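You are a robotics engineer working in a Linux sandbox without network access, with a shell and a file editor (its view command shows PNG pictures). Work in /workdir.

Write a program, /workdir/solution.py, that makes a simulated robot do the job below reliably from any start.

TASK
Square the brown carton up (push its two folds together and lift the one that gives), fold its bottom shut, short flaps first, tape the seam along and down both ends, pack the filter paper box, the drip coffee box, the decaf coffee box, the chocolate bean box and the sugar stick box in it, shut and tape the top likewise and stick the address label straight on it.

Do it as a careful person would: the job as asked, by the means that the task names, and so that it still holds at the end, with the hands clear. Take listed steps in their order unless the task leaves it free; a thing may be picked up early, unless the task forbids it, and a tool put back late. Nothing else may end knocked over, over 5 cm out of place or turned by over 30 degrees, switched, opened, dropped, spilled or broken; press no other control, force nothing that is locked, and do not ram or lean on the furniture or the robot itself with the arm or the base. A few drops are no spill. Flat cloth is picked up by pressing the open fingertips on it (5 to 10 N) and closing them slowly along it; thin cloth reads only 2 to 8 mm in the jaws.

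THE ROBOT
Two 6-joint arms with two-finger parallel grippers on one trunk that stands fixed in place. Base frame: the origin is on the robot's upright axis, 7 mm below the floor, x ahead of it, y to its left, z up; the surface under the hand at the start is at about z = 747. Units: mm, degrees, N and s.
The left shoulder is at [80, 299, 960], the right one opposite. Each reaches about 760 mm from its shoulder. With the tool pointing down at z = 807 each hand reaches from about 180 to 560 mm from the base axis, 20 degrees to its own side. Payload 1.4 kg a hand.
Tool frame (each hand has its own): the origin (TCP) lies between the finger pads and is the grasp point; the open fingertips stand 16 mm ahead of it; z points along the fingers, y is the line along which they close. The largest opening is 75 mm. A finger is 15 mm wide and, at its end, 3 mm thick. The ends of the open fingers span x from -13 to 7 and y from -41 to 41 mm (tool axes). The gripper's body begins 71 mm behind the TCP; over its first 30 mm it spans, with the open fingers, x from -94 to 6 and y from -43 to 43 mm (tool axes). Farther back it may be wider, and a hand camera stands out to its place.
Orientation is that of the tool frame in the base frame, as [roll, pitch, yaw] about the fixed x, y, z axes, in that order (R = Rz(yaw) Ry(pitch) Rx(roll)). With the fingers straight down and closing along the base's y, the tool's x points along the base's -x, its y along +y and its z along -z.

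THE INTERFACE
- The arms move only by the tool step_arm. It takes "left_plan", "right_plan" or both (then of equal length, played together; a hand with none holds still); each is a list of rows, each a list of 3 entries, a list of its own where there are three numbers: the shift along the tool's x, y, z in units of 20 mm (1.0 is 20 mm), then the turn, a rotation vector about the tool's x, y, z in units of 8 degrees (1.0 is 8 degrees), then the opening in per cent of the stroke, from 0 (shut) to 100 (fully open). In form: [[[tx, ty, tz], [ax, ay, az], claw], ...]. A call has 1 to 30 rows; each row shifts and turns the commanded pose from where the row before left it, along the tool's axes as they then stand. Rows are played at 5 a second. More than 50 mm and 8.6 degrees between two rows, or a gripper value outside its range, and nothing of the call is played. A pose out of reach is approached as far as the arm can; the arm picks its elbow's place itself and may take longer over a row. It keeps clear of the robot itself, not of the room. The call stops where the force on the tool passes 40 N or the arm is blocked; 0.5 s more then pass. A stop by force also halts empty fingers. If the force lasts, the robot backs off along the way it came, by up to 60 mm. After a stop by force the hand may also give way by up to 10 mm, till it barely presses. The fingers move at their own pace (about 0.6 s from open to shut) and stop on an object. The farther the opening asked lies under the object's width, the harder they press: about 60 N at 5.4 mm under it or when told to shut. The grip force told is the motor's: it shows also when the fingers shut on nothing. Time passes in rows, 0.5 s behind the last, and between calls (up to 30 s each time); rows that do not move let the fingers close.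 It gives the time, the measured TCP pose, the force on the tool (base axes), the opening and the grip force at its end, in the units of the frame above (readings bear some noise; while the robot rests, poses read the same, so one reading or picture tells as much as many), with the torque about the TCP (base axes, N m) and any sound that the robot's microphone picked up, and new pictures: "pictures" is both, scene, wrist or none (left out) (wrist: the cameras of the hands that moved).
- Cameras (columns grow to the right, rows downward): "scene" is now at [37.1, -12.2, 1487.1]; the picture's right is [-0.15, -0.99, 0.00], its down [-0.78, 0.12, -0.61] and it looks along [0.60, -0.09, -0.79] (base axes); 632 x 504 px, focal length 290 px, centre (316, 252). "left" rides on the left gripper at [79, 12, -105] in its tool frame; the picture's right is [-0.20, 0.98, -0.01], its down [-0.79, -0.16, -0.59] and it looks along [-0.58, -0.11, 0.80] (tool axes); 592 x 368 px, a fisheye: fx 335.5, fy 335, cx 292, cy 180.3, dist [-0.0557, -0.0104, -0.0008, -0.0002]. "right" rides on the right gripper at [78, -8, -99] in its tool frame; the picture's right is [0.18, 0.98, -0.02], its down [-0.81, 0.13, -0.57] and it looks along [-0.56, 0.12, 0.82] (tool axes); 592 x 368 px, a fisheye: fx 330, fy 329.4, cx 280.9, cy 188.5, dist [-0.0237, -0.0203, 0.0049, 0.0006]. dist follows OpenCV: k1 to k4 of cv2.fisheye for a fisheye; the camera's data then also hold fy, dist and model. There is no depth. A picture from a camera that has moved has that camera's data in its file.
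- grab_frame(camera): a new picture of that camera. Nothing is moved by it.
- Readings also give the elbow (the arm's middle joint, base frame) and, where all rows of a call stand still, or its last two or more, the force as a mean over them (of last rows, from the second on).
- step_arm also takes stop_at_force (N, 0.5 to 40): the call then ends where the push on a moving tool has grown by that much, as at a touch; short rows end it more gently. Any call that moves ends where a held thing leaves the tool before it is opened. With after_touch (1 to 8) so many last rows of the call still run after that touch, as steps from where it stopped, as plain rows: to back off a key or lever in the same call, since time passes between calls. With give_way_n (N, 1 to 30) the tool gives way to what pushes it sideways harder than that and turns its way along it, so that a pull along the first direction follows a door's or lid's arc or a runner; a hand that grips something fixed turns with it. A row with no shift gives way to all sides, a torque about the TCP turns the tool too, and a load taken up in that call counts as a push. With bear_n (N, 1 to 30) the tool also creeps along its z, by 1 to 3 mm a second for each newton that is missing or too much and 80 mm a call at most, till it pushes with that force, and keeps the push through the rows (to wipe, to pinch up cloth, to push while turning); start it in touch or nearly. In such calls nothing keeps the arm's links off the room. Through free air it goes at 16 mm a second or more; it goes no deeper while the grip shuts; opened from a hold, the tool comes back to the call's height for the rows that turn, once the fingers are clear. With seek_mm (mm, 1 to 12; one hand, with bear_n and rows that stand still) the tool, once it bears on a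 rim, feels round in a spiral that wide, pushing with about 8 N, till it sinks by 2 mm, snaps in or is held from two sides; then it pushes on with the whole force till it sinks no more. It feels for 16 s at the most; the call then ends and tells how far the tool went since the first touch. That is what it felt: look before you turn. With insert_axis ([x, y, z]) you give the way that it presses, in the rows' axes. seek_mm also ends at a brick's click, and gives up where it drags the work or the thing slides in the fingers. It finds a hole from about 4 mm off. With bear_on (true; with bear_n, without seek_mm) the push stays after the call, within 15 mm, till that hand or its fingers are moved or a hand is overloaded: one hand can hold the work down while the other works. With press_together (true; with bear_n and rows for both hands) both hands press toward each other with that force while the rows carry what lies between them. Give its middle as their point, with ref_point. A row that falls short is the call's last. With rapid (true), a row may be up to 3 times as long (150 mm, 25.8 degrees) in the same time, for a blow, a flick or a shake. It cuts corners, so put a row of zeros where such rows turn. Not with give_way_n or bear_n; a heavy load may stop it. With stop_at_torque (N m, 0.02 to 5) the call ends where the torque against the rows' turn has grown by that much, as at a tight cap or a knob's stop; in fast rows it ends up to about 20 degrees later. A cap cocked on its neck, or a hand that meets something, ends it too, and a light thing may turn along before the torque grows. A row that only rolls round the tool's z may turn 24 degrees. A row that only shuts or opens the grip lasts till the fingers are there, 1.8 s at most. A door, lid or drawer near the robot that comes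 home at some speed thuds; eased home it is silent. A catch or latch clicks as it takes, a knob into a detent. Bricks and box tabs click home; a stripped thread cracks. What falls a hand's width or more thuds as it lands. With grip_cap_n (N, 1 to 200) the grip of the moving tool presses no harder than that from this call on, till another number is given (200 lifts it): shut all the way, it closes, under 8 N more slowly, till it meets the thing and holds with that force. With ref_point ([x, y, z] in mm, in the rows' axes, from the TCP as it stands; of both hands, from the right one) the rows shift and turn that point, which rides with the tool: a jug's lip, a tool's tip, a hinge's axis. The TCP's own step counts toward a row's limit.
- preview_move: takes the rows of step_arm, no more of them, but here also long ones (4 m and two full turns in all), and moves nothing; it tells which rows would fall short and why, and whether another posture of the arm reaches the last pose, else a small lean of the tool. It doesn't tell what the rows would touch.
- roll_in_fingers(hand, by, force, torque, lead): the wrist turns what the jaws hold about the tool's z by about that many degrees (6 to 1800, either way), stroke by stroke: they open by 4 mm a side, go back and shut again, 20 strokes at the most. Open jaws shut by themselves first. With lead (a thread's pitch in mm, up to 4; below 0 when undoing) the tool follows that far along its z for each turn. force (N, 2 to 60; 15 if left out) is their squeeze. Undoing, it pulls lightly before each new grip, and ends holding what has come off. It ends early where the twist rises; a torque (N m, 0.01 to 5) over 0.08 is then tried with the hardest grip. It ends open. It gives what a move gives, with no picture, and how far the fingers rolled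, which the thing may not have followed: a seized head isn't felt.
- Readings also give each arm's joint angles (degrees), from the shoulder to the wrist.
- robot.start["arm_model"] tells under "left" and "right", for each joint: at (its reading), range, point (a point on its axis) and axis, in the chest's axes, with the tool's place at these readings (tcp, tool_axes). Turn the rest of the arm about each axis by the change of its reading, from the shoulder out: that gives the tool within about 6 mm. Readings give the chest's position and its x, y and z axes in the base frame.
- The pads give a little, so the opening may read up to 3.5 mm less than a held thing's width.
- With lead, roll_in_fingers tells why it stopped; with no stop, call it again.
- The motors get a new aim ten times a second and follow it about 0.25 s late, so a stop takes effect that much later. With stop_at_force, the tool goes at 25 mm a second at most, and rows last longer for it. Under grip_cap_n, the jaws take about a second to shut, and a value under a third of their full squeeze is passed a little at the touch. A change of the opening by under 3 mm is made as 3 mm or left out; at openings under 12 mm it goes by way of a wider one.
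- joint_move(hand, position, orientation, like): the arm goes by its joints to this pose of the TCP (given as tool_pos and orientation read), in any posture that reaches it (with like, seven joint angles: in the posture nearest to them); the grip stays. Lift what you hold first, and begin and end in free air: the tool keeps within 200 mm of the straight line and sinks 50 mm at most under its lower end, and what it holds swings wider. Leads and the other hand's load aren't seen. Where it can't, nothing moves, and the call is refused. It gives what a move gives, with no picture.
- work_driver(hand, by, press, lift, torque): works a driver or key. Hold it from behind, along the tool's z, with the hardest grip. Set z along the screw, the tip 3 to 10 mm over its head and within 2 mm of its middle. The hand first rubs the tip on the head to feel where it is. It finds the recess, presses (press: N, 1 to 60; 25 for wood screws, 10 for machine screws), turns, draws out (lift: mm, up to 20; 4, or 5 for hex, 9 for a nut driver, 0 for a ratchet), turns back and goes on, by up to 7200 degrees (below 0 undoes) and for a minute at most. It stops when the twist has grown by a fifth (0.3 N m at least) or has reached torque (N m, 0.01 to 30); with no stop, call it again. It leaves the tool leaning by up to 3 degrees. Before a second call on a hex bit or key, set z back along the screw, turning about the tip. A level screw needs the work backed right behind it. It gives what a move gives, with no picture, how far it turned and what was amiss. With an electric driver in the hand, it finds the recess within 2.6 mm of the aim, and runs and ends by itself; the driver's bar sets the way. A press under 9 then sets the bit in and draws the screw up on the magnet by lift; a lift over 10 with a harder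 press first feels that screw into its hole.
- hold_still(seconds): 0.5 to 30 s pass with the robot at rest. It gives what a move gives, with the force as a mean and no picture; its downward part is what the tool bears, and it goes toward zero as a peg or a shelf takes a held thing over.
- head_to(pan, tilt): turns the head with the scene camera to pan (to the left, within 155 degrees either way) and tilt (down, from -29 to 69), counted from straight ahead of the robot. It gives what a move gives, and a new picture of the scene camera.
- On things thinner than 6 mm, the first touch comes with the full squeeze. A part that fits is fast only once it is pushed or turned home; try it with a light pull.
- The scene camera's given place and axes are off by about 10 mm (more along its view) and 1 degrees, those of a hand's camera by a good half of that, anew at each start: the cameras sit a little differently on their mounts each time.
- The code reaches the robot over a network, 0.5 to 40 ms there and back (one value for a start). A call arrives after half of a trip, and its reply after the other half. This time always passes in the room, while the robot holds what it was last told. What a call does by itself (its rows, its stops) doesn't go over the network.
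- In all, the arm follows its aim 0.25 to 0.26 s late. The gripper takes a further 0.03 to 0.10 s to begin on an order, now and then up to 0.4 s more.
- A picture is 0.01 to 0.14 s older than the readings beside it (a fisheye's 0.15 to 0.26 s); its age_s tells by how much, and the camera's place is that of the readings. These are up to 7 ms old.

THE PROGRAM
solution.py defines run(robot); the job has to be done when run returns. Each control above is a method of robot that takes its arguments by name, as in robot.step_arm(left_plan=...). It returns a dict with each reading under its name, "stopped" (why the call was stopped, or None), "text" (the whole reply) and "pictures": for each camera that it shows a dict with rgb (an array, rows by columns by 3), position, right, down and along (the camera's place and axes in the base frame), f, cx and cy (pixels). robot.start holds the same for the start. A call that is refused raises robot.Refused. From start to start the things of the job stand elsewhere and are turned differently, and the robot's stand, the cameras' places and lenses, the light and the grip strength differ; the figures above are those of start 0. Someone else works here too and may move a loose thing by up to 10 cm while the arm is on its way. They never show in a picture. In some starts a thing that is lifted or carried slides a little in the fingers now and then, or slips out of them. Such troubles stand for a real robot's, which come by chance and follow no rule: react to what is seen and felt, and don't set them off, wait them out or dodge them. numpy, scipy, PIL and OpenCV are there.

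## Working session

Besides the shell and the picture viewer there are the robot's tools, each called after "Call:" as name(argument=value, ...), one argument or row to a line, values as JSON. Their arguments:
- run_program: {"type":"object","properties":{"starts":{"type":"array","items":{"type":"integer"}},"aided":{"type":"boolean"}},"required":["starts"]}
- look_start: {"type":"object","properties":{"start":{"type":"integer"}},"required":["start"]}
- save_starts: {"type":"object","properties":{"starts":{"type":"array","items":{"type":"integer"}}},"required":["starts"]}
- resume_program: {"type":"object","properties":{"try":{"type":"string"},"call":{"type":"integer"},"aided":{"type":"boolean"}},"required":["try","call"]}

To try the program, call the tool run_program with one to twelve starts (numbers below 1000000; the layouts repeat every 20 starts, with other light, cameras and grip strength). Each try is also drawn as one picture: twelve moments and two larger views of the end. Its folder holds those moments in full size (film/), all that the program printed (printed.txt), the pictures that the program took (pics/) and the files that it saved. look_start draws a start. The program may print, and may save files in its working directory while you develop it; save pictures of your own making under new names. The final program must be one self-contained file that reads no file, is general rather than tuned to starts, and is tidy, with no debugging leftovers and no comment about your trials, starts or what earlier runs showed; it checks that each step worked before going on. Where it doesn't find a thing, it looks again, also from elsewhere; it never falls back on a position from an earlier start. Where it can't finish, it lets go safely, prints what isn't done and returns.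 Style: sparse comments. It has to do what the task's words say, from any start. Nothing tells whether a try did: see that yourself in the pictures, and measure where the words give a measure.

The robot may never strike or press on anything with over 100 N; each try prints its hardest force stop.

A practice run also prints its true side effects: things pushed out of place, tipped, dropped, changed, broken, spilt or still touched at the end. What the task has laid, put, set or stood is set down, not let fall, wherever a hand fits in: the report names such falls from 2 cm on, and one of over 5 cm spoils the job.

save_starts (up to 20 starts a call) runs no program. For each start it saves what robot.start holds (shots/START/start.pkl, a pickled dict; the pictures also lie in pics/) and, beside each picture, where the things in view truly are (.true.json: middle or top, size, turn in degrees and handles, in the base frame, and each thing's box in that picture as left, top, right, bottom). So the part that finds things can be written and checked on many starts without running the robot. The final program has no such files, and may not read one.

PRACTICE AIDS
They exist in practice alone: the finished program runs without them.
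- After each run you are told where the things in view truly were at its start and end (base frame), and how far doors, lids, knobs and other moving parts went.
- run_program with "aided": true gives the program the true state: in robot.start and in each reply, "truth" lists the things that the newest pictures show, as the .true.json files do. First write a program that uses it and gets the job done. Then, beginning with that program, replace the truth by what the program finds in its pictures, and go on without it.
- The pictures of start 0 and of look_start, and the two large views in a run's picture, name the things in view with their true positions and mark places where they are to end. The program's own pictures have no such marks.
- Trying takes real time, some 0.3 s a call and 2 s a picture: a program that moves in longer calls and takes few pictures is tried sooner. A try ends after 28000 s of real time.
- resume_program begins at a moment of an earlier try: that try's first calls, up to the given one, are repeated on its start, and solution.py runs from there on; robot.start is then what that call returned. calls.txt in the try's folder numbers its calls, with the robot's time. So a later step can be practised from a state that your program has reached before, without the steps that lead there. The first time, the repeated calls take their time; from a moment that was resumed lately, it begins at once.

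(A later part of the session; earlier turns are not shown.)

```bash
cd /workdir && wc -l src/* && cat src/boxes.py
```

```text
     1 src/ORDER
   401 src/boxes.py
   192 src/calib.py
    51 src/cam.py
   290 src/fold.py
   146 src/kin.py
   203 src/label.py
   122 src/main.py
    95 src/move.py
   247 src/plan.py
   230 src/rig.py
   541 src/see.py
   347 src/tape.py
   113 src/things.py
  2979 total


# Across, along and above the table, in the carton: one at its left end, two side by side at its right, two on top.
SLOTS = dict(zip(BOXES, ((0, 53, 7), (-15, -55, 7), (17, -55, 7), (0, 45, 35), (14, -50, 47))))
# Where each had best wait on the table, so that there is room for all.
WAITING = dict(zip(BOXES, ((355, 340), (485, 340), (475, 445), (345, 440), (600, 380))))
SQUEEZE = dict(zip(BOXES, (11, 20, 20, 20, 20)))
WEIGHTS = dict(zip(BOXES, (0.5, 2, 2, 1.5, 1.2)))


def box_grip(size, along, pitch, flip=0):
    return pose((0, 0, 0), rz(180 * (flip > 0))) @ pose((along, 0, max(21 - size[2] / 2, size[2] / 2 - 13)), ry(-pitch) @ DOWN)


def packed_block(carton, name):
    x, y, z = SLOTS[name]
    return Block(carton.place @ pose((-48 if name == "drip coffee box" else x, y, z + BOXES[name][2] / 2), rz(90)), BOXES[name])


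def way_in(carton, name, roll, side_mid, shift, lean_mid, lean_top):
    """Poses of a box from above the carton down to its slot."""
    (x, y, z), size = SLOTS[name], BOXES[name]
    z += size[2] / 2 + size[1] / 2 * abs(math.sin(math.radians(roll)))
    top = HIGH + FLAP + 28 + size[2] / 2
    marks, keys = (z + 15, (z + top) / 2, top), np.transpose([(x, y, roll), (side_mid, y + shift, lean_mid), (0, y + shift, lean_top)])
    steps = [[np.interp(h, marks, key) for key in keys] + [h] for h in np.r_[np.linspace(top, z + 15, 7), z]]
    return [carton.place @ pose((x, y, h), ry(-lean) @ rz(-90)) for x, y, lean, h in steps]


def packing_plan(cell, carton, name, reach=lambda along, pitch: np.inf):
    size, balls = BOXES[name], hand_balls(BOXES[name][1] + 4)
    packed = [packed_block(carton, n) for n in list(BOXES)[:list(BOXES).index(name)]]
    solids, shaft = Solids(carton.shaft() + packed + cell.blocks["table"]), Solids(carton.shaft())
    corners = Block(np.eye(4), size).balls(200)

    def score(v):
        value, grip = reach(*v[:2]), box_grip(size, *v[:2])
        for B, slack, mouth in zip(way_in(carton, name, *v[2:])[::-1], (6, 6, 4, 2, 0, 0, 0, 0), (9, 9, 6, 3, 0, -3, -3, 0)):
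            if value > -40:
                value = min(value, ease("left", B @ grip, balls, solids) + slack, shaft.room(moved(B, corners)) + mouth)
        return value - abs(v[2]) / 8 - abs(v[0]) * WEIGHTS[name] / 30

    x, end = SLOTS[name][0], size[0] / 2 - 11
    seeds = [(along, pitch, 0, x / 2, -SLOTS[name][1] / 7, 0, 10) for along, pitch in ((10, 42), (-25, 15), (end, -6))]
    value, v = search(score, (-end, -25, -16, -30, -15, -15, -15), (end, 48, 16, 30, 15, 15, 30), 14, 100, seeds)
    return value, v[:2], way_in(carton, name, *v[2:])


def canted(B, size, roll):
    """A box tipped on one long edge, as it is held when the hand leans to the side."""
    return B @ pose((0, 0, (np.abs(rx(roll)[2]) @ size - size[2]) / 2), rx(roll))


def grasp_ease(cell, hand, name, more=(), *skip):
    """A measure of how well the hand gets at this box when it lies at B."""
    size, solids = cell.blocks[name][0].size, Solids(cell.solids(name, "table", *skip).blocks + list(more))
    balls = hand_balls(size[1] + 18)

    def measure(B, along, pitch, flip, roll=0):
        T = canted(B, size, roll) @ box_grip(size, along, pitch, flip)
        value = ease(hand, T, balls, solids)
        return (value if value < -100 else min(value, ease(hand, raised(T, 50), balls, solids))) - abs(roll) / 4

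    return measure


GRASPS = (-26, -25, -1, -12), (26, 48, 1, 12)


def best_grasp(measure, B):
    return search(lambda v: measure(B, *v), *GRASPS, 12, 80)


def take_box(cell, hand, name, along, pitch, flip, roll=0):
    B, size = cell.blocks[name][0].T, cell.blocks[name][0].size
    grip = box_grip(size, along, pitch, flip)
    cell.travel(hand, raised(canted(B, size, roll) @ grip, 50), size[1] + 20)
    cell.settle(hand)
    seen = confirm_box(cell, hand, name)
    T = cell.taken_at = raised(within_reach(hand, [raised(canted(A, size, roll) @ grip, 50) for A in (seen, B)]), -50)
    cell.move({hand: [raised(T, 40), raised(T, 2)]}, speed=50)
    cell.dry_width = size[1]
    cell.grip(hand, 0, grip_cap_n=SQUEEZE[name])
    if abs(cell.opening(hand) - size[1]) > 5:
        cell.doubted = B
        let_go(cell, hand, size[1] + 20)
        raise Trouble("the %s hand missed the %s" % (hand, name))
    del cell.blocks[name]
    cell.hold(hand, name, Block(inv(grip), size).balls(), WEIGHTS[name], inv(grip)[:3, 3])
    cell.go(hand, raised(T, 50), speed=60)
    bstate(cell, name, cell.at(hand) @ inv(grip), hand)


def let_go(cell, hand, width, way=UP):
    cell.hold(hand)
    cell.grip(hand, width)
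    clear = pose(35 * way) @ cell.aim(hand)
    cell.move({hand: [clear, raised(clear, 50 - 35 * way[2])]}, speed=80, grip_cap_n=200)


def put_back(cell, hand):
    cell.travel(hand, raised(cell.taken_at, 50), speed=150)
    cell.go(hand, cell.taken_at, speed=40, dwell=1)
    let_go(cell, hand, cell.opening(hand) + 18)


def sure_ease(measure, B, grasp):
    """How well the left hand gets at a box, should it lie a little farther off."""
    return min(measure(pose(d * unit((B[:3, 3] - foot("left")) * (1, 1, 0))) @ B, *grasp) for d in (0, 15))


def shifting_plan(cell, name, zone, hand, later):
    """How this hand can set a box down flat and clear of the zone, at a place that rates well by later."""
    B, size = cell.blocks[name][0].T, cell.blocks[name][0].size
    measure, others, toppled = grasp_ease(cell, hand, name), cell.solids(name, "table"), size[2] > BOXES[name][2]

    def place(v):
        return raised(spot(cell, *v[-3:]), size[2] / 2)

    def laid(v):
        return canted(place(v), size, v[5] + toppled * math.copysign(54, v[5]))

    def fit(v):
        outline = Block(place(v), size + (0, toppled * size[2], 0)).balls(25)
        room = min(12, others.room(outline) - 12, zone.room(outline) + 8, (cell.inland(outline).min() - 5) / 2)
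        return min(room, later(place(v))) if room > -15 else room - 200

    def room(v):
        value = min(measure(B, *v[:4]) + 6, fit(v))
        if value < -90:
            return value
        above = Solids(cell.blocks["table"]).room(moved(laid(v) @ box_grip(size, *v[:2], v[4]), hand_balls(size[1] + 18)))
        return min(value, measure(laid(v), *v[:2], v[4]) - abs(v[5]) / 4, above + 20)

    def astray(v):
        return np.linalg.norm(np.subtract(v[-3:-1], WAITING[name])) ** 0.5 / 2

    value, first = best_grasp(measure, B)
    if value < -3:
        return value, None
    spots = [WAITING[name], *itertools.product(range(240, 640, 50), range(140, 640, 50))]
    spots = [(*at, yaw) for at in spots for yaw in range(-100, 101, 25)]
    seeds = [np.r_[first, flip, 0, s] for s in sorted(spots, key=lambda s: astray(s) - fit(s))[:60] for flip in (-1, 1)]
    v = search(lambda v: room(v) - astray(v), GRASPS[0] + (-1, -8, 200, 100, -130), GRASPS[1] + (1, 8, 660, 640, 130), 10, 0, seeds)[1]
    return room(v), (hand, v[:4], laid(v), box_grip(size, *v[:2], v[4]), v[-3:])


def shift_box(cell, name, zone):
    """Sets a box where the left hand can take it as packing needs, or else at least better than now."""
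    carton, zone, box = Carton(spot(cell, *BENCH), 3), Solids(zone), cell.blocks[name][0]
    measure, size = grasp_ease(cell, "left", name, [carton.block]), box.size
    may_stay = zone.room(box.balls(25)) > -8 and size[2] == BOXES[name][2]
    for i, grasp in enumerate((packing_plan(cell, carton, name)[1], (0, 12), (-15, 40))):
        if i and may_stay and max(measure(box.T, *grasp, flip) for flip in (-1, 1)) > 3:
            return False
        plans = [shifting_plan(cell, name, zone, hand, lambda B: sure_ease(measure, B, (*grasp, 0))) for hand in HANDS]
        value, plan = max(plans, key=lambda p: p[0])
        if value >= 3:
            break
    else:
        return False
    hand, grasp, laid, grip, place = plan
    note('shift', name, hand, i, round(value), grasp.round(), place.round())
    take_box(cell, hand, name, *grasp)
    cell.travel(hand, raised(laid @ grip, 50), speed=150)
    cell.go(hand, laid @ grip, speed=25, dwell=1, stop_at_force=20)
    let_go(cell, hand, size[1] + 18, laid[:3, 2])
    cell.blocks[name] = [lying(cell, place, BOXES[name])]
    bstate(cell, name, cell.blocks[name][0].T)
    return True


def pushed(block, point, normal, length):
    """Where a box slides to when a smooth finger pushes square onto its side at this point."""
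    B, spread = block.T, np.sum(block.size[:2] ** 2) / 4.5
    finger, step = apply(B, point), -length / 8 * B[:3, :3] @ normal
    for i in range(8):
        n = B[:3, :3] @ normal
        lever = np.cross(finger + i * step - B[:3, 3], n)[2]
        turn = step @ n / (spread + lever ** 2)
        B = pose(B[:3, 3] + turn * spread * n, rz(math.degrees(turn * lever)) @ B[:3, :3])
        yield B


def fetch_box(cell, name):
    """Hooks a box that is out of reach, or hemmed in, and draws it to a better place."""
    block, fist = cell.blocks[name][0], hand_balls(0)
    outline, own = Block(np.eye(4), block.size).balls(25), Solids([block])
    solids, others = cell.solids(name), cell.solids(name, "table")
    tight, bearing = min(10, others.room(moved(block.T, outline)) - 2), math.degrees(math.atan2(*(block.T[:3, 3] - foot("left"))[1::-1]))

    def worth(B):
        way = B[:2, 3] - foot("left")[:2]
        far, reach = np.linalg.norm(way), min(545 + 140 * abs(unit(way) @ B[:2, 0]), 665)
        return -max(far - reach, 260 - far, 0) - max(far - 640, 0) - max(far - 520, 0) / 4 + 2 * min(others.room(moved(B, outline)) - 25, 0)

    def stroke(v):
        face, R = rz(90 * int(v[0])), rz(bearing) @ slant(*v[2:])
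        point = face @ (np.abs(face.T @ block.size) * (0.5, 0.6 * (v[0] % 1 - 0.5), 0.5))
        touch = tip(apply(block.T, point) - 12 * R[:, 2] / R[2, 2], R)
        return [pose(s * block.T[:3, :3] @ face[:, 0]) @ touch for s in (24, 4 - v[1])], list(pushed(block, point, face[:, 0], v[1]))

    def score(v):
        (first, last), places = stroke(v)
        clear = min([0, own.room(moved(first, fist)) - 4]
                    + [ease("left", raised(T, z), fist, solids) - 2 for T in (first, last) for z in (0, 30)])
        if clear < -90:
            return 10 * clear
        clear = min([clear, cell.inland(moved(places[-1], outline)).min() - 10] + [others.room(moved(B, outline)) - tight for B in places])
        return 10 * clear + worth(places[-1]) - v[1] / 10 - v[3] / 20 - max(gap(block.T, places[-1])[1] - 25, 0)

    def best_on(face):
        seeds = itertools.product((face + 0.1, face + 0.5, face + 0.9), [40], (-15, 0, 15), (20, 45, 58), (-110, 100))
        return search(score, (face, 5, -50, 5, -125), (face + 0.999, 60, 50, 66, 125), samples=50, seeds=seeds)

    value, v = max(map(best_on, range(4)), key=lambda found: found[0])
    (first, last), places = stroke(v)
    note('fetch', name, round(worth(block.T)), round(value), v.round(1), places[-1][:2, 3].round(), round(heading(places[-1])))
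    if value < worth(block.T) + 3:
        return False
    cell.travel("left", raised(first, 30), 0)
    cell.settle("left")
    confirm_box(cell, "left", name)
    back = blend(last, first, 12 / (20 + v[1]))
    cell.move({"left": [first, Goal(last, push=WEIGHTS[name] * unit(last[:3, 3] - first[:3, 3]) / 2), back, raised(back, 35)]}, speed=40)
    cell.blocks[name] = [Block(places[-1], block.size)]
    bstate(cell, name, places[-1])
    return True


def working_zone(cell):
    return [Block(spot(cell, 475, 80), (650, 460, 200))]


def in_the_way(cell, name, zone):
    return Solids(zone).room(cell.blocks[name][0].balls(25)) < -8


def make_way(cell, name, zone):
    """Moves another box off the handiest part of the table."""
    handy = [Block(spot(cell, 400, 345), (280, 160, 200))]
    others = [n for n in reversed(BOXES) if n not in (name, *cell.packed) and in_the_way(cell, n, handy)]
    return any(shift_box(cell, n, zone + handy) for n in others)


def clear_boxes(cell, zone, urgent=None):
    """Moves the boxes out of the zone, and those that the standing carton would put out of reach."""
    standing = [Carton(spot(cell, *BENCH), 3).block]

    def awkward(name):
        return best_grasp(grasp_ease(cell, "left", name, standing), cell.blocks[name][0].T)[0] < 3

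    for _ in range(16):
        see_boxes(cell)
        waiting = [n for n in BOXES if n not in cell.packed and (in_the_way(cell, n, zone) or awkward(n))]
        waiting.sort(key=lambda n: cell.blocks[n][0].T[0, 3])
        stuck = [n for n in waiting if not urgent or in_the_way(cell, n, urgent)]
        if not any(shift_box(cell, n, zone) for n in waiting) and not any(fetch_box(cell, n) or make_way(cell, n, zone) for n in stuck):
            break
    note('left', [(n[:5], in_the_way(cell, n, zone)) for n in waiting])


def get_past_carton(cell, name):
    """Slides the carton off a box that it hems in, for as long as it takes to move that box."""
    box, others = cell.blocks[name][0], cell.solids("carton", "table")

    def room(carton):
        return Solids([carton.block]).room(box.balls(25))

    def access(carton):
        return best_grasp(grasp_ease(cell, "left", name, [carton.block], "carton"), box.T)[0]

    cartons = [cell.carton.at(spot(cell, *BENCH) @ pose((0, y, 0))) for y in (-160, -120, -80, 50)]
    aside = max([c for c in cartons if others.room(c.block.balls(40)) > 10], key=room, default=cell.carton)
    if room(cell.carton) > min(90, room(aside) - 15) or not access(cell.carton) < 3 < access(aside) + 6:
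        return False
    note('aside', aside.place[:2, 3].round())
    move_carton(cell, aside)
    clear_boxes(cell, [Block(spot(cell, *BENCH), (WIDE + 70, LONG + 70, 200))])
    to_bench(cell)
    return not alike(box.T, cell.blocks[name][0].T)


def backstop(cell, y, beside):
    """The right fist against the carton's near wall, clear of the left hand at these poses, and the pose before it."""
    fist, solids, body = hand_balls(0), cell.solids("carton"), Solids([cell.carton.block])

    def poses(v):
        return [cell.carton.place @ tip((-WIDE / 2 - off, y, 60), slant(*v)) for off in (3, 28)]

    def score(v):
        apart = [cell.apart({"left": Goal(L), "right": Goal(poses(v)[0])}) for L in beside]
        return min(10 * body.room(moved(poses(v)[0], fist[8:])), *apart, *(ease("right", T, fist, solids) for T in poses(v)))

    return poses(search(score, (10, 40, -180), (70, 85, 180), 25, 60)[1])


def shove_box(cell, name):
    """Pushes a packed box against the near wall, to make room beside it, while the other hand keeps the carton from sliding."""
    carton, (x, y, z), size = cell.carton, SLOTS[name], BOXES[name]
    fist, solids = hand_balls(0), Solids(carton.shaft())
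    first, last = x + size[1] / 2 + 16, size[1] + BOARD + 3 - WIDE / 2

    def way(v):
        marks = (first, z + size[2] + 14, 3), (first, z + 18, 3), (last, z + 14, -v[1]), (last + 12, z + size[2] + 14, -v[1] / 2)
        return [carton.place @ tip((a, y + v[2], h), ry(-lean) @ rz(-90) @ ry(-v[0]) @ DOWN) for a, h, lean in marks]

    def score(v):
        return min([12] + [ease("left", T, fist, solids) for T in way(v)]) - abs(v[2]) / 2 - abs(v[1] - 10) / 4

    over, down, home, back = way(search(score, (0, 0, -5), (50, 14, 15), 11.5, 60)[1])
    stop, before = backstop(cell, y, (over, home))
    cell.travel("right", before, 0)
    cell.go("right", stop, speed=40)
    cell.move({"left": [over, down]}, speed=40)
    show(cell, 'down'); bstate(cell, name, carton.place)
    across = carton.place[:3, 0]
    for force in (2.5, 4, 5.5):
        cell.move({"left": Goal(home, push=-force * across), "right": Goal(stop, push=(force - 1) * across)}, speed=40, dwell=2)
        show(cell, 'shoved'); bstate(cell, name, carton.place)
        if across @ (cell.at("left") - home - cell.at("right") + stop)[:3, 3] < 4:
            break
    cell.move({"left": [home, back], "right": stop}, speed=40)
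    cell.go("right", before, speed=60)
    cell.rest("right")


def reseat_box(cell, name):
    """Takes the first box up again and sets it down nearer to the left wall."""
    _, grasp, way = packing_plan(cell, cell.carton, name)
    way, width = [B @ box_grip(BOXES[name], *grasp) for B in way], BOXES[name][1]
    aside = [pose(-s * cell.carton.place[:3, 1]) @ T for s, T in zip((0, 0, 0, 0, 3, 6, 12, 12), way)]
    cell.travel("left", way[0], width + 16)
    cell.move({"left": aside}, speed=50, dwell=1)
    cell.grip("left", 0, grip_cap_n=SQUEEZE[name])
    cell.move({"left": [raised(aside[-1], 7), raised(way[-1], 7), way[-1]]}, speed=30, dwell=1)
    cell.grip("left", width + 8)
    cell.move({"left": way[-2::-1]}, speed=70, grip_cap_n=200)
    bstate(cell, name, cell.carton.place)


def tidy_carton(cell):
    """Makes more room on the carton's floor for the next box."""
    if len(cell.packed) in (1, 2):
        to_bench(cell)
        remedy = reseat_box if len(cell.packed) == 1 else shove_box
        remedy(cell, cell.packed[-1])
    cell.crowded = False


def carry_over(cell, T):
    """Brings the held box over the carton, high enough to clear the flaps even if it has tipped in the fingers."""
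    lift = best_of((45, 30, 15, 0), lambda z: solve_arm("left", raised(T, z))[1], 2)
    cell.blocks["carton"].append(Block(raised(cell.carton.block.T, lift), cell.carton.block.size))
    cell.travel("left", raised(T, lift), speed=150)
    cell.go("left", T, speed=60)
    cell.settle("left")
    set_carton(cell, cell.carton)


def pack_box(cell, name):
    best = packing_plan(cell, cell.carton, name)[0]
    for attempt in range(6):
        see_boxes(cell)
        if name in cell.packed:
            return
        B, measure = cell.blocks[name][0].T, grasp_ease(cell, "left", name)
        value, grasp, way = packing_plan(cell, cell.carton, name, lambda *g: 2 + max(measure(B, *g, flip) for flip in (-1, 1)))
        note('pack', name, round(best), grasp, round(value))
        ready = cell.blocks[name][0].size[2] == BOXES[name][2] and value > min(best - 2.5, 7) - attempt / 2
        if ready or attempt == 5:
            break
        if not (shift_box(cell, name, []) or fetch_box(cell, name) or get_past_carton(cell, name) or make_way(cell, name, [])):
            break
    if value < -8:
        raise Trouble("the %s does not lie so that it can be packed" % name)
    take_box(cell, "left", name, *grasp, max((-1, 1), key=lambda flip: measure(B, *grasp, flip)))
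    way = [B @ box_grip(BOXES[name], *grasp) for B in way]
    carry_over(cell, way[0])
    confirm_carton(cell)
    cell.move({"left": way[1:]}, speed=50, dwell=1)
    show(cell, 'in', 'left')
    if cell.at("left")[2, 3] > way[-1][2, 3] + 12:
        cell.move({"left": way[-2::-1]}, speed=70)
        cell.crowded = True
        raise Trouble("the %s does not go down into its place" % name)
    cell.hold("left")
    cell.packed.append(name)
    cell.grip("left", BOXES[name][1] + 8)
    if name == "drip coffee box":
        cell.move({"left": way[-2:-5:-1]}, speed=70)
        cell.grip("left", 0, grip_cap_n=200)
        bstate(cell, name, cell.carton.place)
        shove_box(cell, name)
        way = way[:-2]
    cell.move({"left": way[-2::-1]}, speed=70, grip_cap_n=200)
    bstate(cell, name, cell.carton.place)
    if name == "filter paper box":
        before = cell.carton.place
        cell.rest()
        cell.crowded = (inv(before) @ see_carton(cell).place)[1, 3] > 5
```

```bash
cd /workdir && cat src/main.py && cat mk.sh && ls exp* 2>/dev/null; ls
```

```text
def make_room(cell):
    find_things(cell)
    goal = squaring_spot(cell)
    for _ in range(4):
        swept = [flat_block(blend(cell.flat, goal, s)) for s in (0.25, 0.5, 0.75, 1)]
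        swept = [Block(b.T, b.size + (45, 45, 200)) for b in swept] + [Block(goal @ pose((0, 140, 0)), (160, 120, 200))]
        if np.all(np.less(gap(cell.flat, goal), (16, 4))):
            break
        clear_boxes(cell, working_zone(cell) + swept, swept)
        drag_flat(cell, goal)
        cell.rest()
        see_flat(cell)
    clear_boxes(cell, working_zone(cell) + swept)


def square_carton(cell):
    if cell.carton is None or find_flat_in(cell, cell.look()) is not None:
        cell.carton = None
        make_room(cell)
        square_up(cell)
        cell.rest()
    if abs(see_carton(cell).shear) > 30:
        raise Trouble("the carton does not stay open")


def turn_bottom_up(cell):
    roll_carton(cell, 1)


def turn_top_up(cell):
    roll_carton(cell, 3)
    clear_boxes(cell, working_zone(cell))


def pack_boxes(cell):
    for name in BOXES:
        if name not in cell.packed:
            if cell.crowded:
                tidy_carton(cell)
            to_bench(cell, BENCH, lambda: cell.packed and packing_plan(cell, cell.carton, name)[0] > 6)
            pack_box(cell, name)


def tape_seam(cell):
    end = cell.carton.turns // 2
    if cell.carton.flaps[end, 1] < 45:
        fold_flaps(cell)
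    if not cell.taped[end]:
        to_bench(cell, SEALING)
        take_gun(cell)
        if cell.holding["right"]:
            pass_gun(cell, "right", "left")
        run_tape(cell)
        cell.taped[end] = True
        free_hands(cell)
    cell.taped[end] = seam_is_taped(cell)
    if not cell.taped[end]:
        raise Trouble("the tape does not cover the seam")


def take_stock(cell, hand):
    """Notes what a hand has lost, and lets go of what it has caught without meaning to."""
    name, width = cell.holding[hand], cell.opening(hand)
    if name == "label" or cell.arms[hand].width > 8 or name and width > cell.span[hand] - 10:
        return
    if name and cell.carton and np.abs(apply(inv(cell.carton.place), cell.at(hand)[:3, 3])[:2]).max() < LONG:
        cell.lost_over_carton = name
    cell.hold(hand)
    cell.grip(hand, min(STROKE, width + 20), grip_cap_n=200)


def free_hands(cell):
    """Puts back whatever the hands hold, and a tape gun that has fallen, and parks them."""
    for hand in HANDS:
        take_stock(cell, hand)
        if cell.holding[hand] in (*BOXES, "fallen gun"):
            put_back(cell, hand)
    cell.rest()
    if cell.gun_out and "gun" not in cell.holding.values():
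        see_carton(cell)
        take_gun(cell)
    if cell.holding["left"] == "gun":
        pass_gun(cell, "left", "right")
    if cell.holding["right"] == "gun":
        return_gun(cell)
    cell.rest()


STEPS = [("look the table over", get_ready), ("make room", make_room), ("square the carton", square_carton),
         ("turn its bottom up", turn_bottom_up), ("fold the bottom", fold_flaps), ("tape the bottom", tape_seam),
         ("turn it top up", turn_top_up), ("pack the boxes", pack_boxes), ("fold the top", fold_flaps),
         ("tape the top", tape_seam), ("stick the label on", stick_label)]


def persist(cell, step, tries=9):
    done = False
    for attempt in range(tries + 1):
        cell.retrying = attempt > 0
        try:
            if attempt:
                free_hands(cell)
            if not done and attempt < tries:
                step(cell)
                done = True
                free_hands(cell)
            return done
        except Trouble as trouble:
            print("Trouble: %s." % trouble)
            note('TROUBLE', trouble, where())
    return False


def run(robot):
    cell = Cell(robot)
    for i, (_, step) in enumerate(STEPS):
        if not persist(cell, step):
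            persist(cell, lambda _: [put_back(cell, h) for h in HANDS if cell.holding[h] == "label"], 2)
            print("Not done: %s." % ", ".join(name for name, _ in STEPS[i:]))
            return
    print("The carton is packed, taped and labelled.")
#!/bin/bash
cd /workdir; cat $(for f in $(cat src/ORDER); do echo src/$f.py; done) exp/common.py exp/$1.py > solution.py; python3 lint.py solution.py; python3 dry.py $2 | tail -3; date +%H:%M
common.py
drop.py
e1.py
e10.py
e11.py
e12.py
e13.py
e14.py
e15.py
e16.py
e17.py
e18.py
e19.py
e2.py
e20.py
e21.py
e22.py
e23.py
e24.py
e25.py
e26.py
e27.py
e28.py
e29.py
e3.py
e30.py
e31.py
e32.py
e33.py
e34.py
e35.py
e36.py
e37.py
e38.py
e39.py
e4.py
e40.py
e41.py
e42.py
e43.py
e5.py
e6.py
e7.py
e8.py
e9.py
first.py
full.py
gdry.py
lay.py
mc.py
r.py
rig_old.py
wall.py
x1.py
x845.py
xcrowd.py
xgun.py
L
__pycache__
an1.py
an10.py
an11.py
an12.py
an13.py
an14.py
an2.py
an3.py
an4.py
an5.py
an6.py
an7.py
an8.py
an9.py
ba.py
ba2.py
ba3.py
cal
ck
crop.py
cst.py
dbg.py
dbg2.py
dev.py
dry.py
dryall.sh
dsum
e1.py
ed.py
ends.py
evb.py
evc.py
evf.py
evf2.py
evg.py
evh.py
evp.py
evs.py
evt.py
evw.py
exp
final.py
gd.sh
gv.py
lay.py
lay.sh
lf
lg
lint.py
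mc.sh
mk.sh
mkb.py
mkg.py
mkseen.py
mont.py
mv.py
old
pics
pv.py
recal.py
res.sh
runs
sfm.py
shots
solution.py
src
stands.py
start0
t.py
t1.py
t2.py
t3.py
tl
tsee.py
tst.py
v
vw.py
wb.py
```

```bash
cd /workdir && cat exp/xcrowd.py; cat src/plan.py | sed -n 100,247p
```

```text
_pack,_shove=pack_box,shove_box
SK=[START%2]
def pack_box(R,n):
    F='filter paper box'
    if n==F and not START%2: SLOTS[F]=(0,38,7)
    try: _pack(R,n)
    finally: SLOTS[F]=(0,53,7)
    if n==F and START%2: R.crowded=True
def shove_box(R,n):
    if SK[0]:
        SK[0]=0;R.go('left',raised(R.aim('left'),40));return note('skip shove')
    _shove(R,n)
def run(robot):
    R=Cell(robot);truth(robot.start)
    try: run_steps(R,0,7)
    except Exception: note('CRASH',traceback.format_exc()[-900:])
    away(robot)
    for option in options:
        tried.append((score(option), option))
        if tried[-1][0] >= enough:
            break
    return max(tried, key=lambda o: o[0])[1]


def within_reach(hand, poses):
    """The first pose, moved toward the second as far as the arm needs."""
    return best_of([blend(*poses, s) for s in np.linspace(0, 1, 5)], lambda T: solve_arm(hand, T)[1], -1)


def route(hand, a, b, tool_balls, solids, margin=25):
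    """Joint-space way from a to b that keeps clear; near its ends it may be as tight as they are."""
    ends = [(chain(hand, q)[-1], solids.room(arm_balls(hand, q, tool_balls)) - 2) for q in (a, b)]
    weights = vec(1.3, 1.3, 1, 0.8, 0.7, 0.6)

    def free(p, q):
        n = 2 + int(np.abs((q - p) * weights).max() / 2.5)
        for s in sorted(np.linspace(0, 1, n), key=lambda s: abs(s - 0.5)):
            T = chain(hand, p + s * (q - p))[-1]
            need = min([margin] + [c + 0.15 * np.dot(gap(T, E), (1, 2)) for E, c in ends])
            balls = arm_balls(hand, p + s * (q - p), tool_balls, whole=True)
            if solids.room(balls[:-3]) < need or Solids([], balls[-6:]).room(balls[:len(tool_balls)]) < 0:
                return False
        return True

    if free(a, b):
        return [b]
    for lift, share in itertools.product((5, 30, 60, 100), (0.5, 0.3, 0.7, 0.1, 0.9)):
        T, places = chain(hand, a + share * (b - a))[-1], np.array([E[:3, 3] for E, _ in ends])
        q, slack = solve_arm(hand, pose((*(1 - share, share) @ places[:, :2], places[:, 2].max() + lift), T[:3, :3]))
        if slack > 3 and free(a, q) and free(q, b):
            return [q, b]
    dice = np.random.default_rng(0)
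    low, high = np.maximum(LIMITS[:, 0], (-70, -45, 30, -80, 0, -118)) + 4, LIMITS[:, 1] - 4
    trees = [[[a]], [[b]]]
    for attempt in range(900):
        near, far = trees[attempt % 2], trees[1 - attempt % 2]
        stem = near[dice.integers(len(near)) if attempt > 20 else 0]
        q = stem[-1] + dice.choice((0.3, 1, 1)) * (dice.uniform(0, 0.5) * (far[0][0] - stem[-1])
                                                   + dice.normal((0, -6, -4, 0, 0, 0), 12))
        if dice.random() < 0.35:
            q = solve_arm(hand, raised(chain(hand, stem[-1])[-1] @ nudge(dice.normal(0, 6, 6)), dice.uniform(10, 150)))[0]
        q = np.clip(q, low, high)
        if not free(stem[-1], q):
            continue
        near.append(stem + [q])
        for twig in sorted(far, key=lambda t: np.linalg.norm((t[-1] - q) * weights))[:2]:
            if free(q, twig[-1]):
                way = (near[-1] + twig[::-1])[::-1 if attempt % 2 else 1]
                short, i = [], 0
                while i < len(way) - 1:
                    i = next(j for j in range(len(way) - 1, i, -1) if j == i + 1 or free(way[i], way[j]))
                    short.append(way[i])
                return short
    return route(hand, a, b, tool_balls, solids, margin / 2.3) if margin > 5 else []


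def tip(p, R):
    """The tool pose that has the fingertips at p."""
    return pose(p, R) @ pose((0, 0, -16))


def raised(T, z):
    return pose((0, 0, z)) @ T


def slant(bearing, tilt, spin):
    """Tool axes: fingers down, the camera turned by spin from the robot's side, then tipped toward a bearing."""
    return rz(bearing) @ ry(-tilt) @ rz(spin - bearing) @ DOWN


def heading(T):
    return math.degrees(math.atan2(T[1, 0], T[0, 0]))


class Cell(Rig):
    """The robot among the things that it knows of."""

    def __init__(self, robot):
        super().__init__(robot)
        self.table, self.edges = None, None
        self.blocks = {"trunk": TRUNK}
        self.held = {h: NOTHING for h in HANDS}
        self.holding, self.span = {h: None for h in HANDS}, {}
        self.flat = self.carton = self.card_light = self.gun_home = self.label = None
        self.gun_grip = self.label_grip = self.taken_at = self.doubted = self.lost_over_carton = None
        self.packed, self.creased, self.taped = [], [False, False], [False, False]
        self.retrying = self.crowded = self.loosened = self.label_laid = self.gun_out = False

    def solids(self, *skip, beside=None):
        blocks = [b for name, group in self.blocks.items() if name not in skip for b in group]
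        if beside is None:
            return Solids(blocks)
        h = other(beside)
        balls = arm_balls(h, solve_arm(h, self.at(h))[0], self.tool_balls(h), whole=True)
        told = moved(FOOTING[beside], self.told_balls(h, Goal(self.aim(h), push=self.arms[h].push[:3])))
        return Solids(blocks, np.vstack([balls + (0, 0, 0, 8), told + (0, 0, 0, 15)]))

    def told_balls(self, hand, goal):
        """Where the robot's own guard against collisions takes the arm to be."""
        return moved(inv(FOOTING[hand]), arm_balls(hand, self.arms[hand].strained(goal), PALM, whole=True))

    def apart(self, stage, balls=PALM):
        """The room between the two arms at these goals."""
        left, right = (arm_balls(h, solve_arm(h, stage[h].T)[0], balls, whole=True) for h in HANDS)
        told = [self.told_balls(h, stage[h]) for h in HANDS]
        return min(1.5 * Solids([], left).room(right), Solids([], told[0]).room(told[1]) - 25)

    def inland(self, points):
        """How far these points lie inside the table's edges."""
        return -(points[..., :2] @ self.edges[:, :2].T + self.edges[:, 2]).max(-1)

    def tool_balls(self, hand, width=0):
        return np.vstack([hand_balls(max(self.opening(hand), width)), self.held[hand]])

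    def hold(self, hand, name=None, balls=NOTHING, weight=0.0, middle=(0, 0, 0)):
        self.holding[hand], self.held[hand], self.arms[hand].load = name, balls, (weight, np.array(middle, float))
        self.span[hand] = self.opening(hand)

    def way(self, hand, T, width=0):
        self.arms[hand].motor_angles(T)
        return route(hand, solve_arm(hand, self.aim(hand))[0], solve_arm(hand, T)[0], self.tool_balls(hand, width),
                     self.solids(beside=hand))

    def travel(self, hand, T, width=None, speed=200, **kw):
        way = self.way(hand, T, width or 0)
        if not way:
            raise Trouble("the %s arm finds no free way" % hand)
        return self.move({hand: [Goal(chain(hand, q)[-1], width) for q in way]}, joints=True, speed=speed, **kw)

    def back_off(self, hand):
        self.go(hand, within_reach(hand, [self.aim(hand) @ pose((0, 0, -60)), self.aim(hand)]), speed=60)

    def rest(self, *hands):
        """Parks the empty hands; one that is hemmed in lets the other go first."""
        homes = [(h, chain(h, vec(*PARK))[-1]) for h in hands or HANDS if not self.holding[h]]
        homes = [(h, T) for h, T in homes if gap(T, self.aim(h))[0] > 15]
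        if len(homes) == 2 and not self.way(*homes[0]):
            homes.reverse()
        for h, T in homes:
            try:
                self.travel(h, T)
            except Trouble:
                self.back_off(h)
                raise
            self.resync(h)
```

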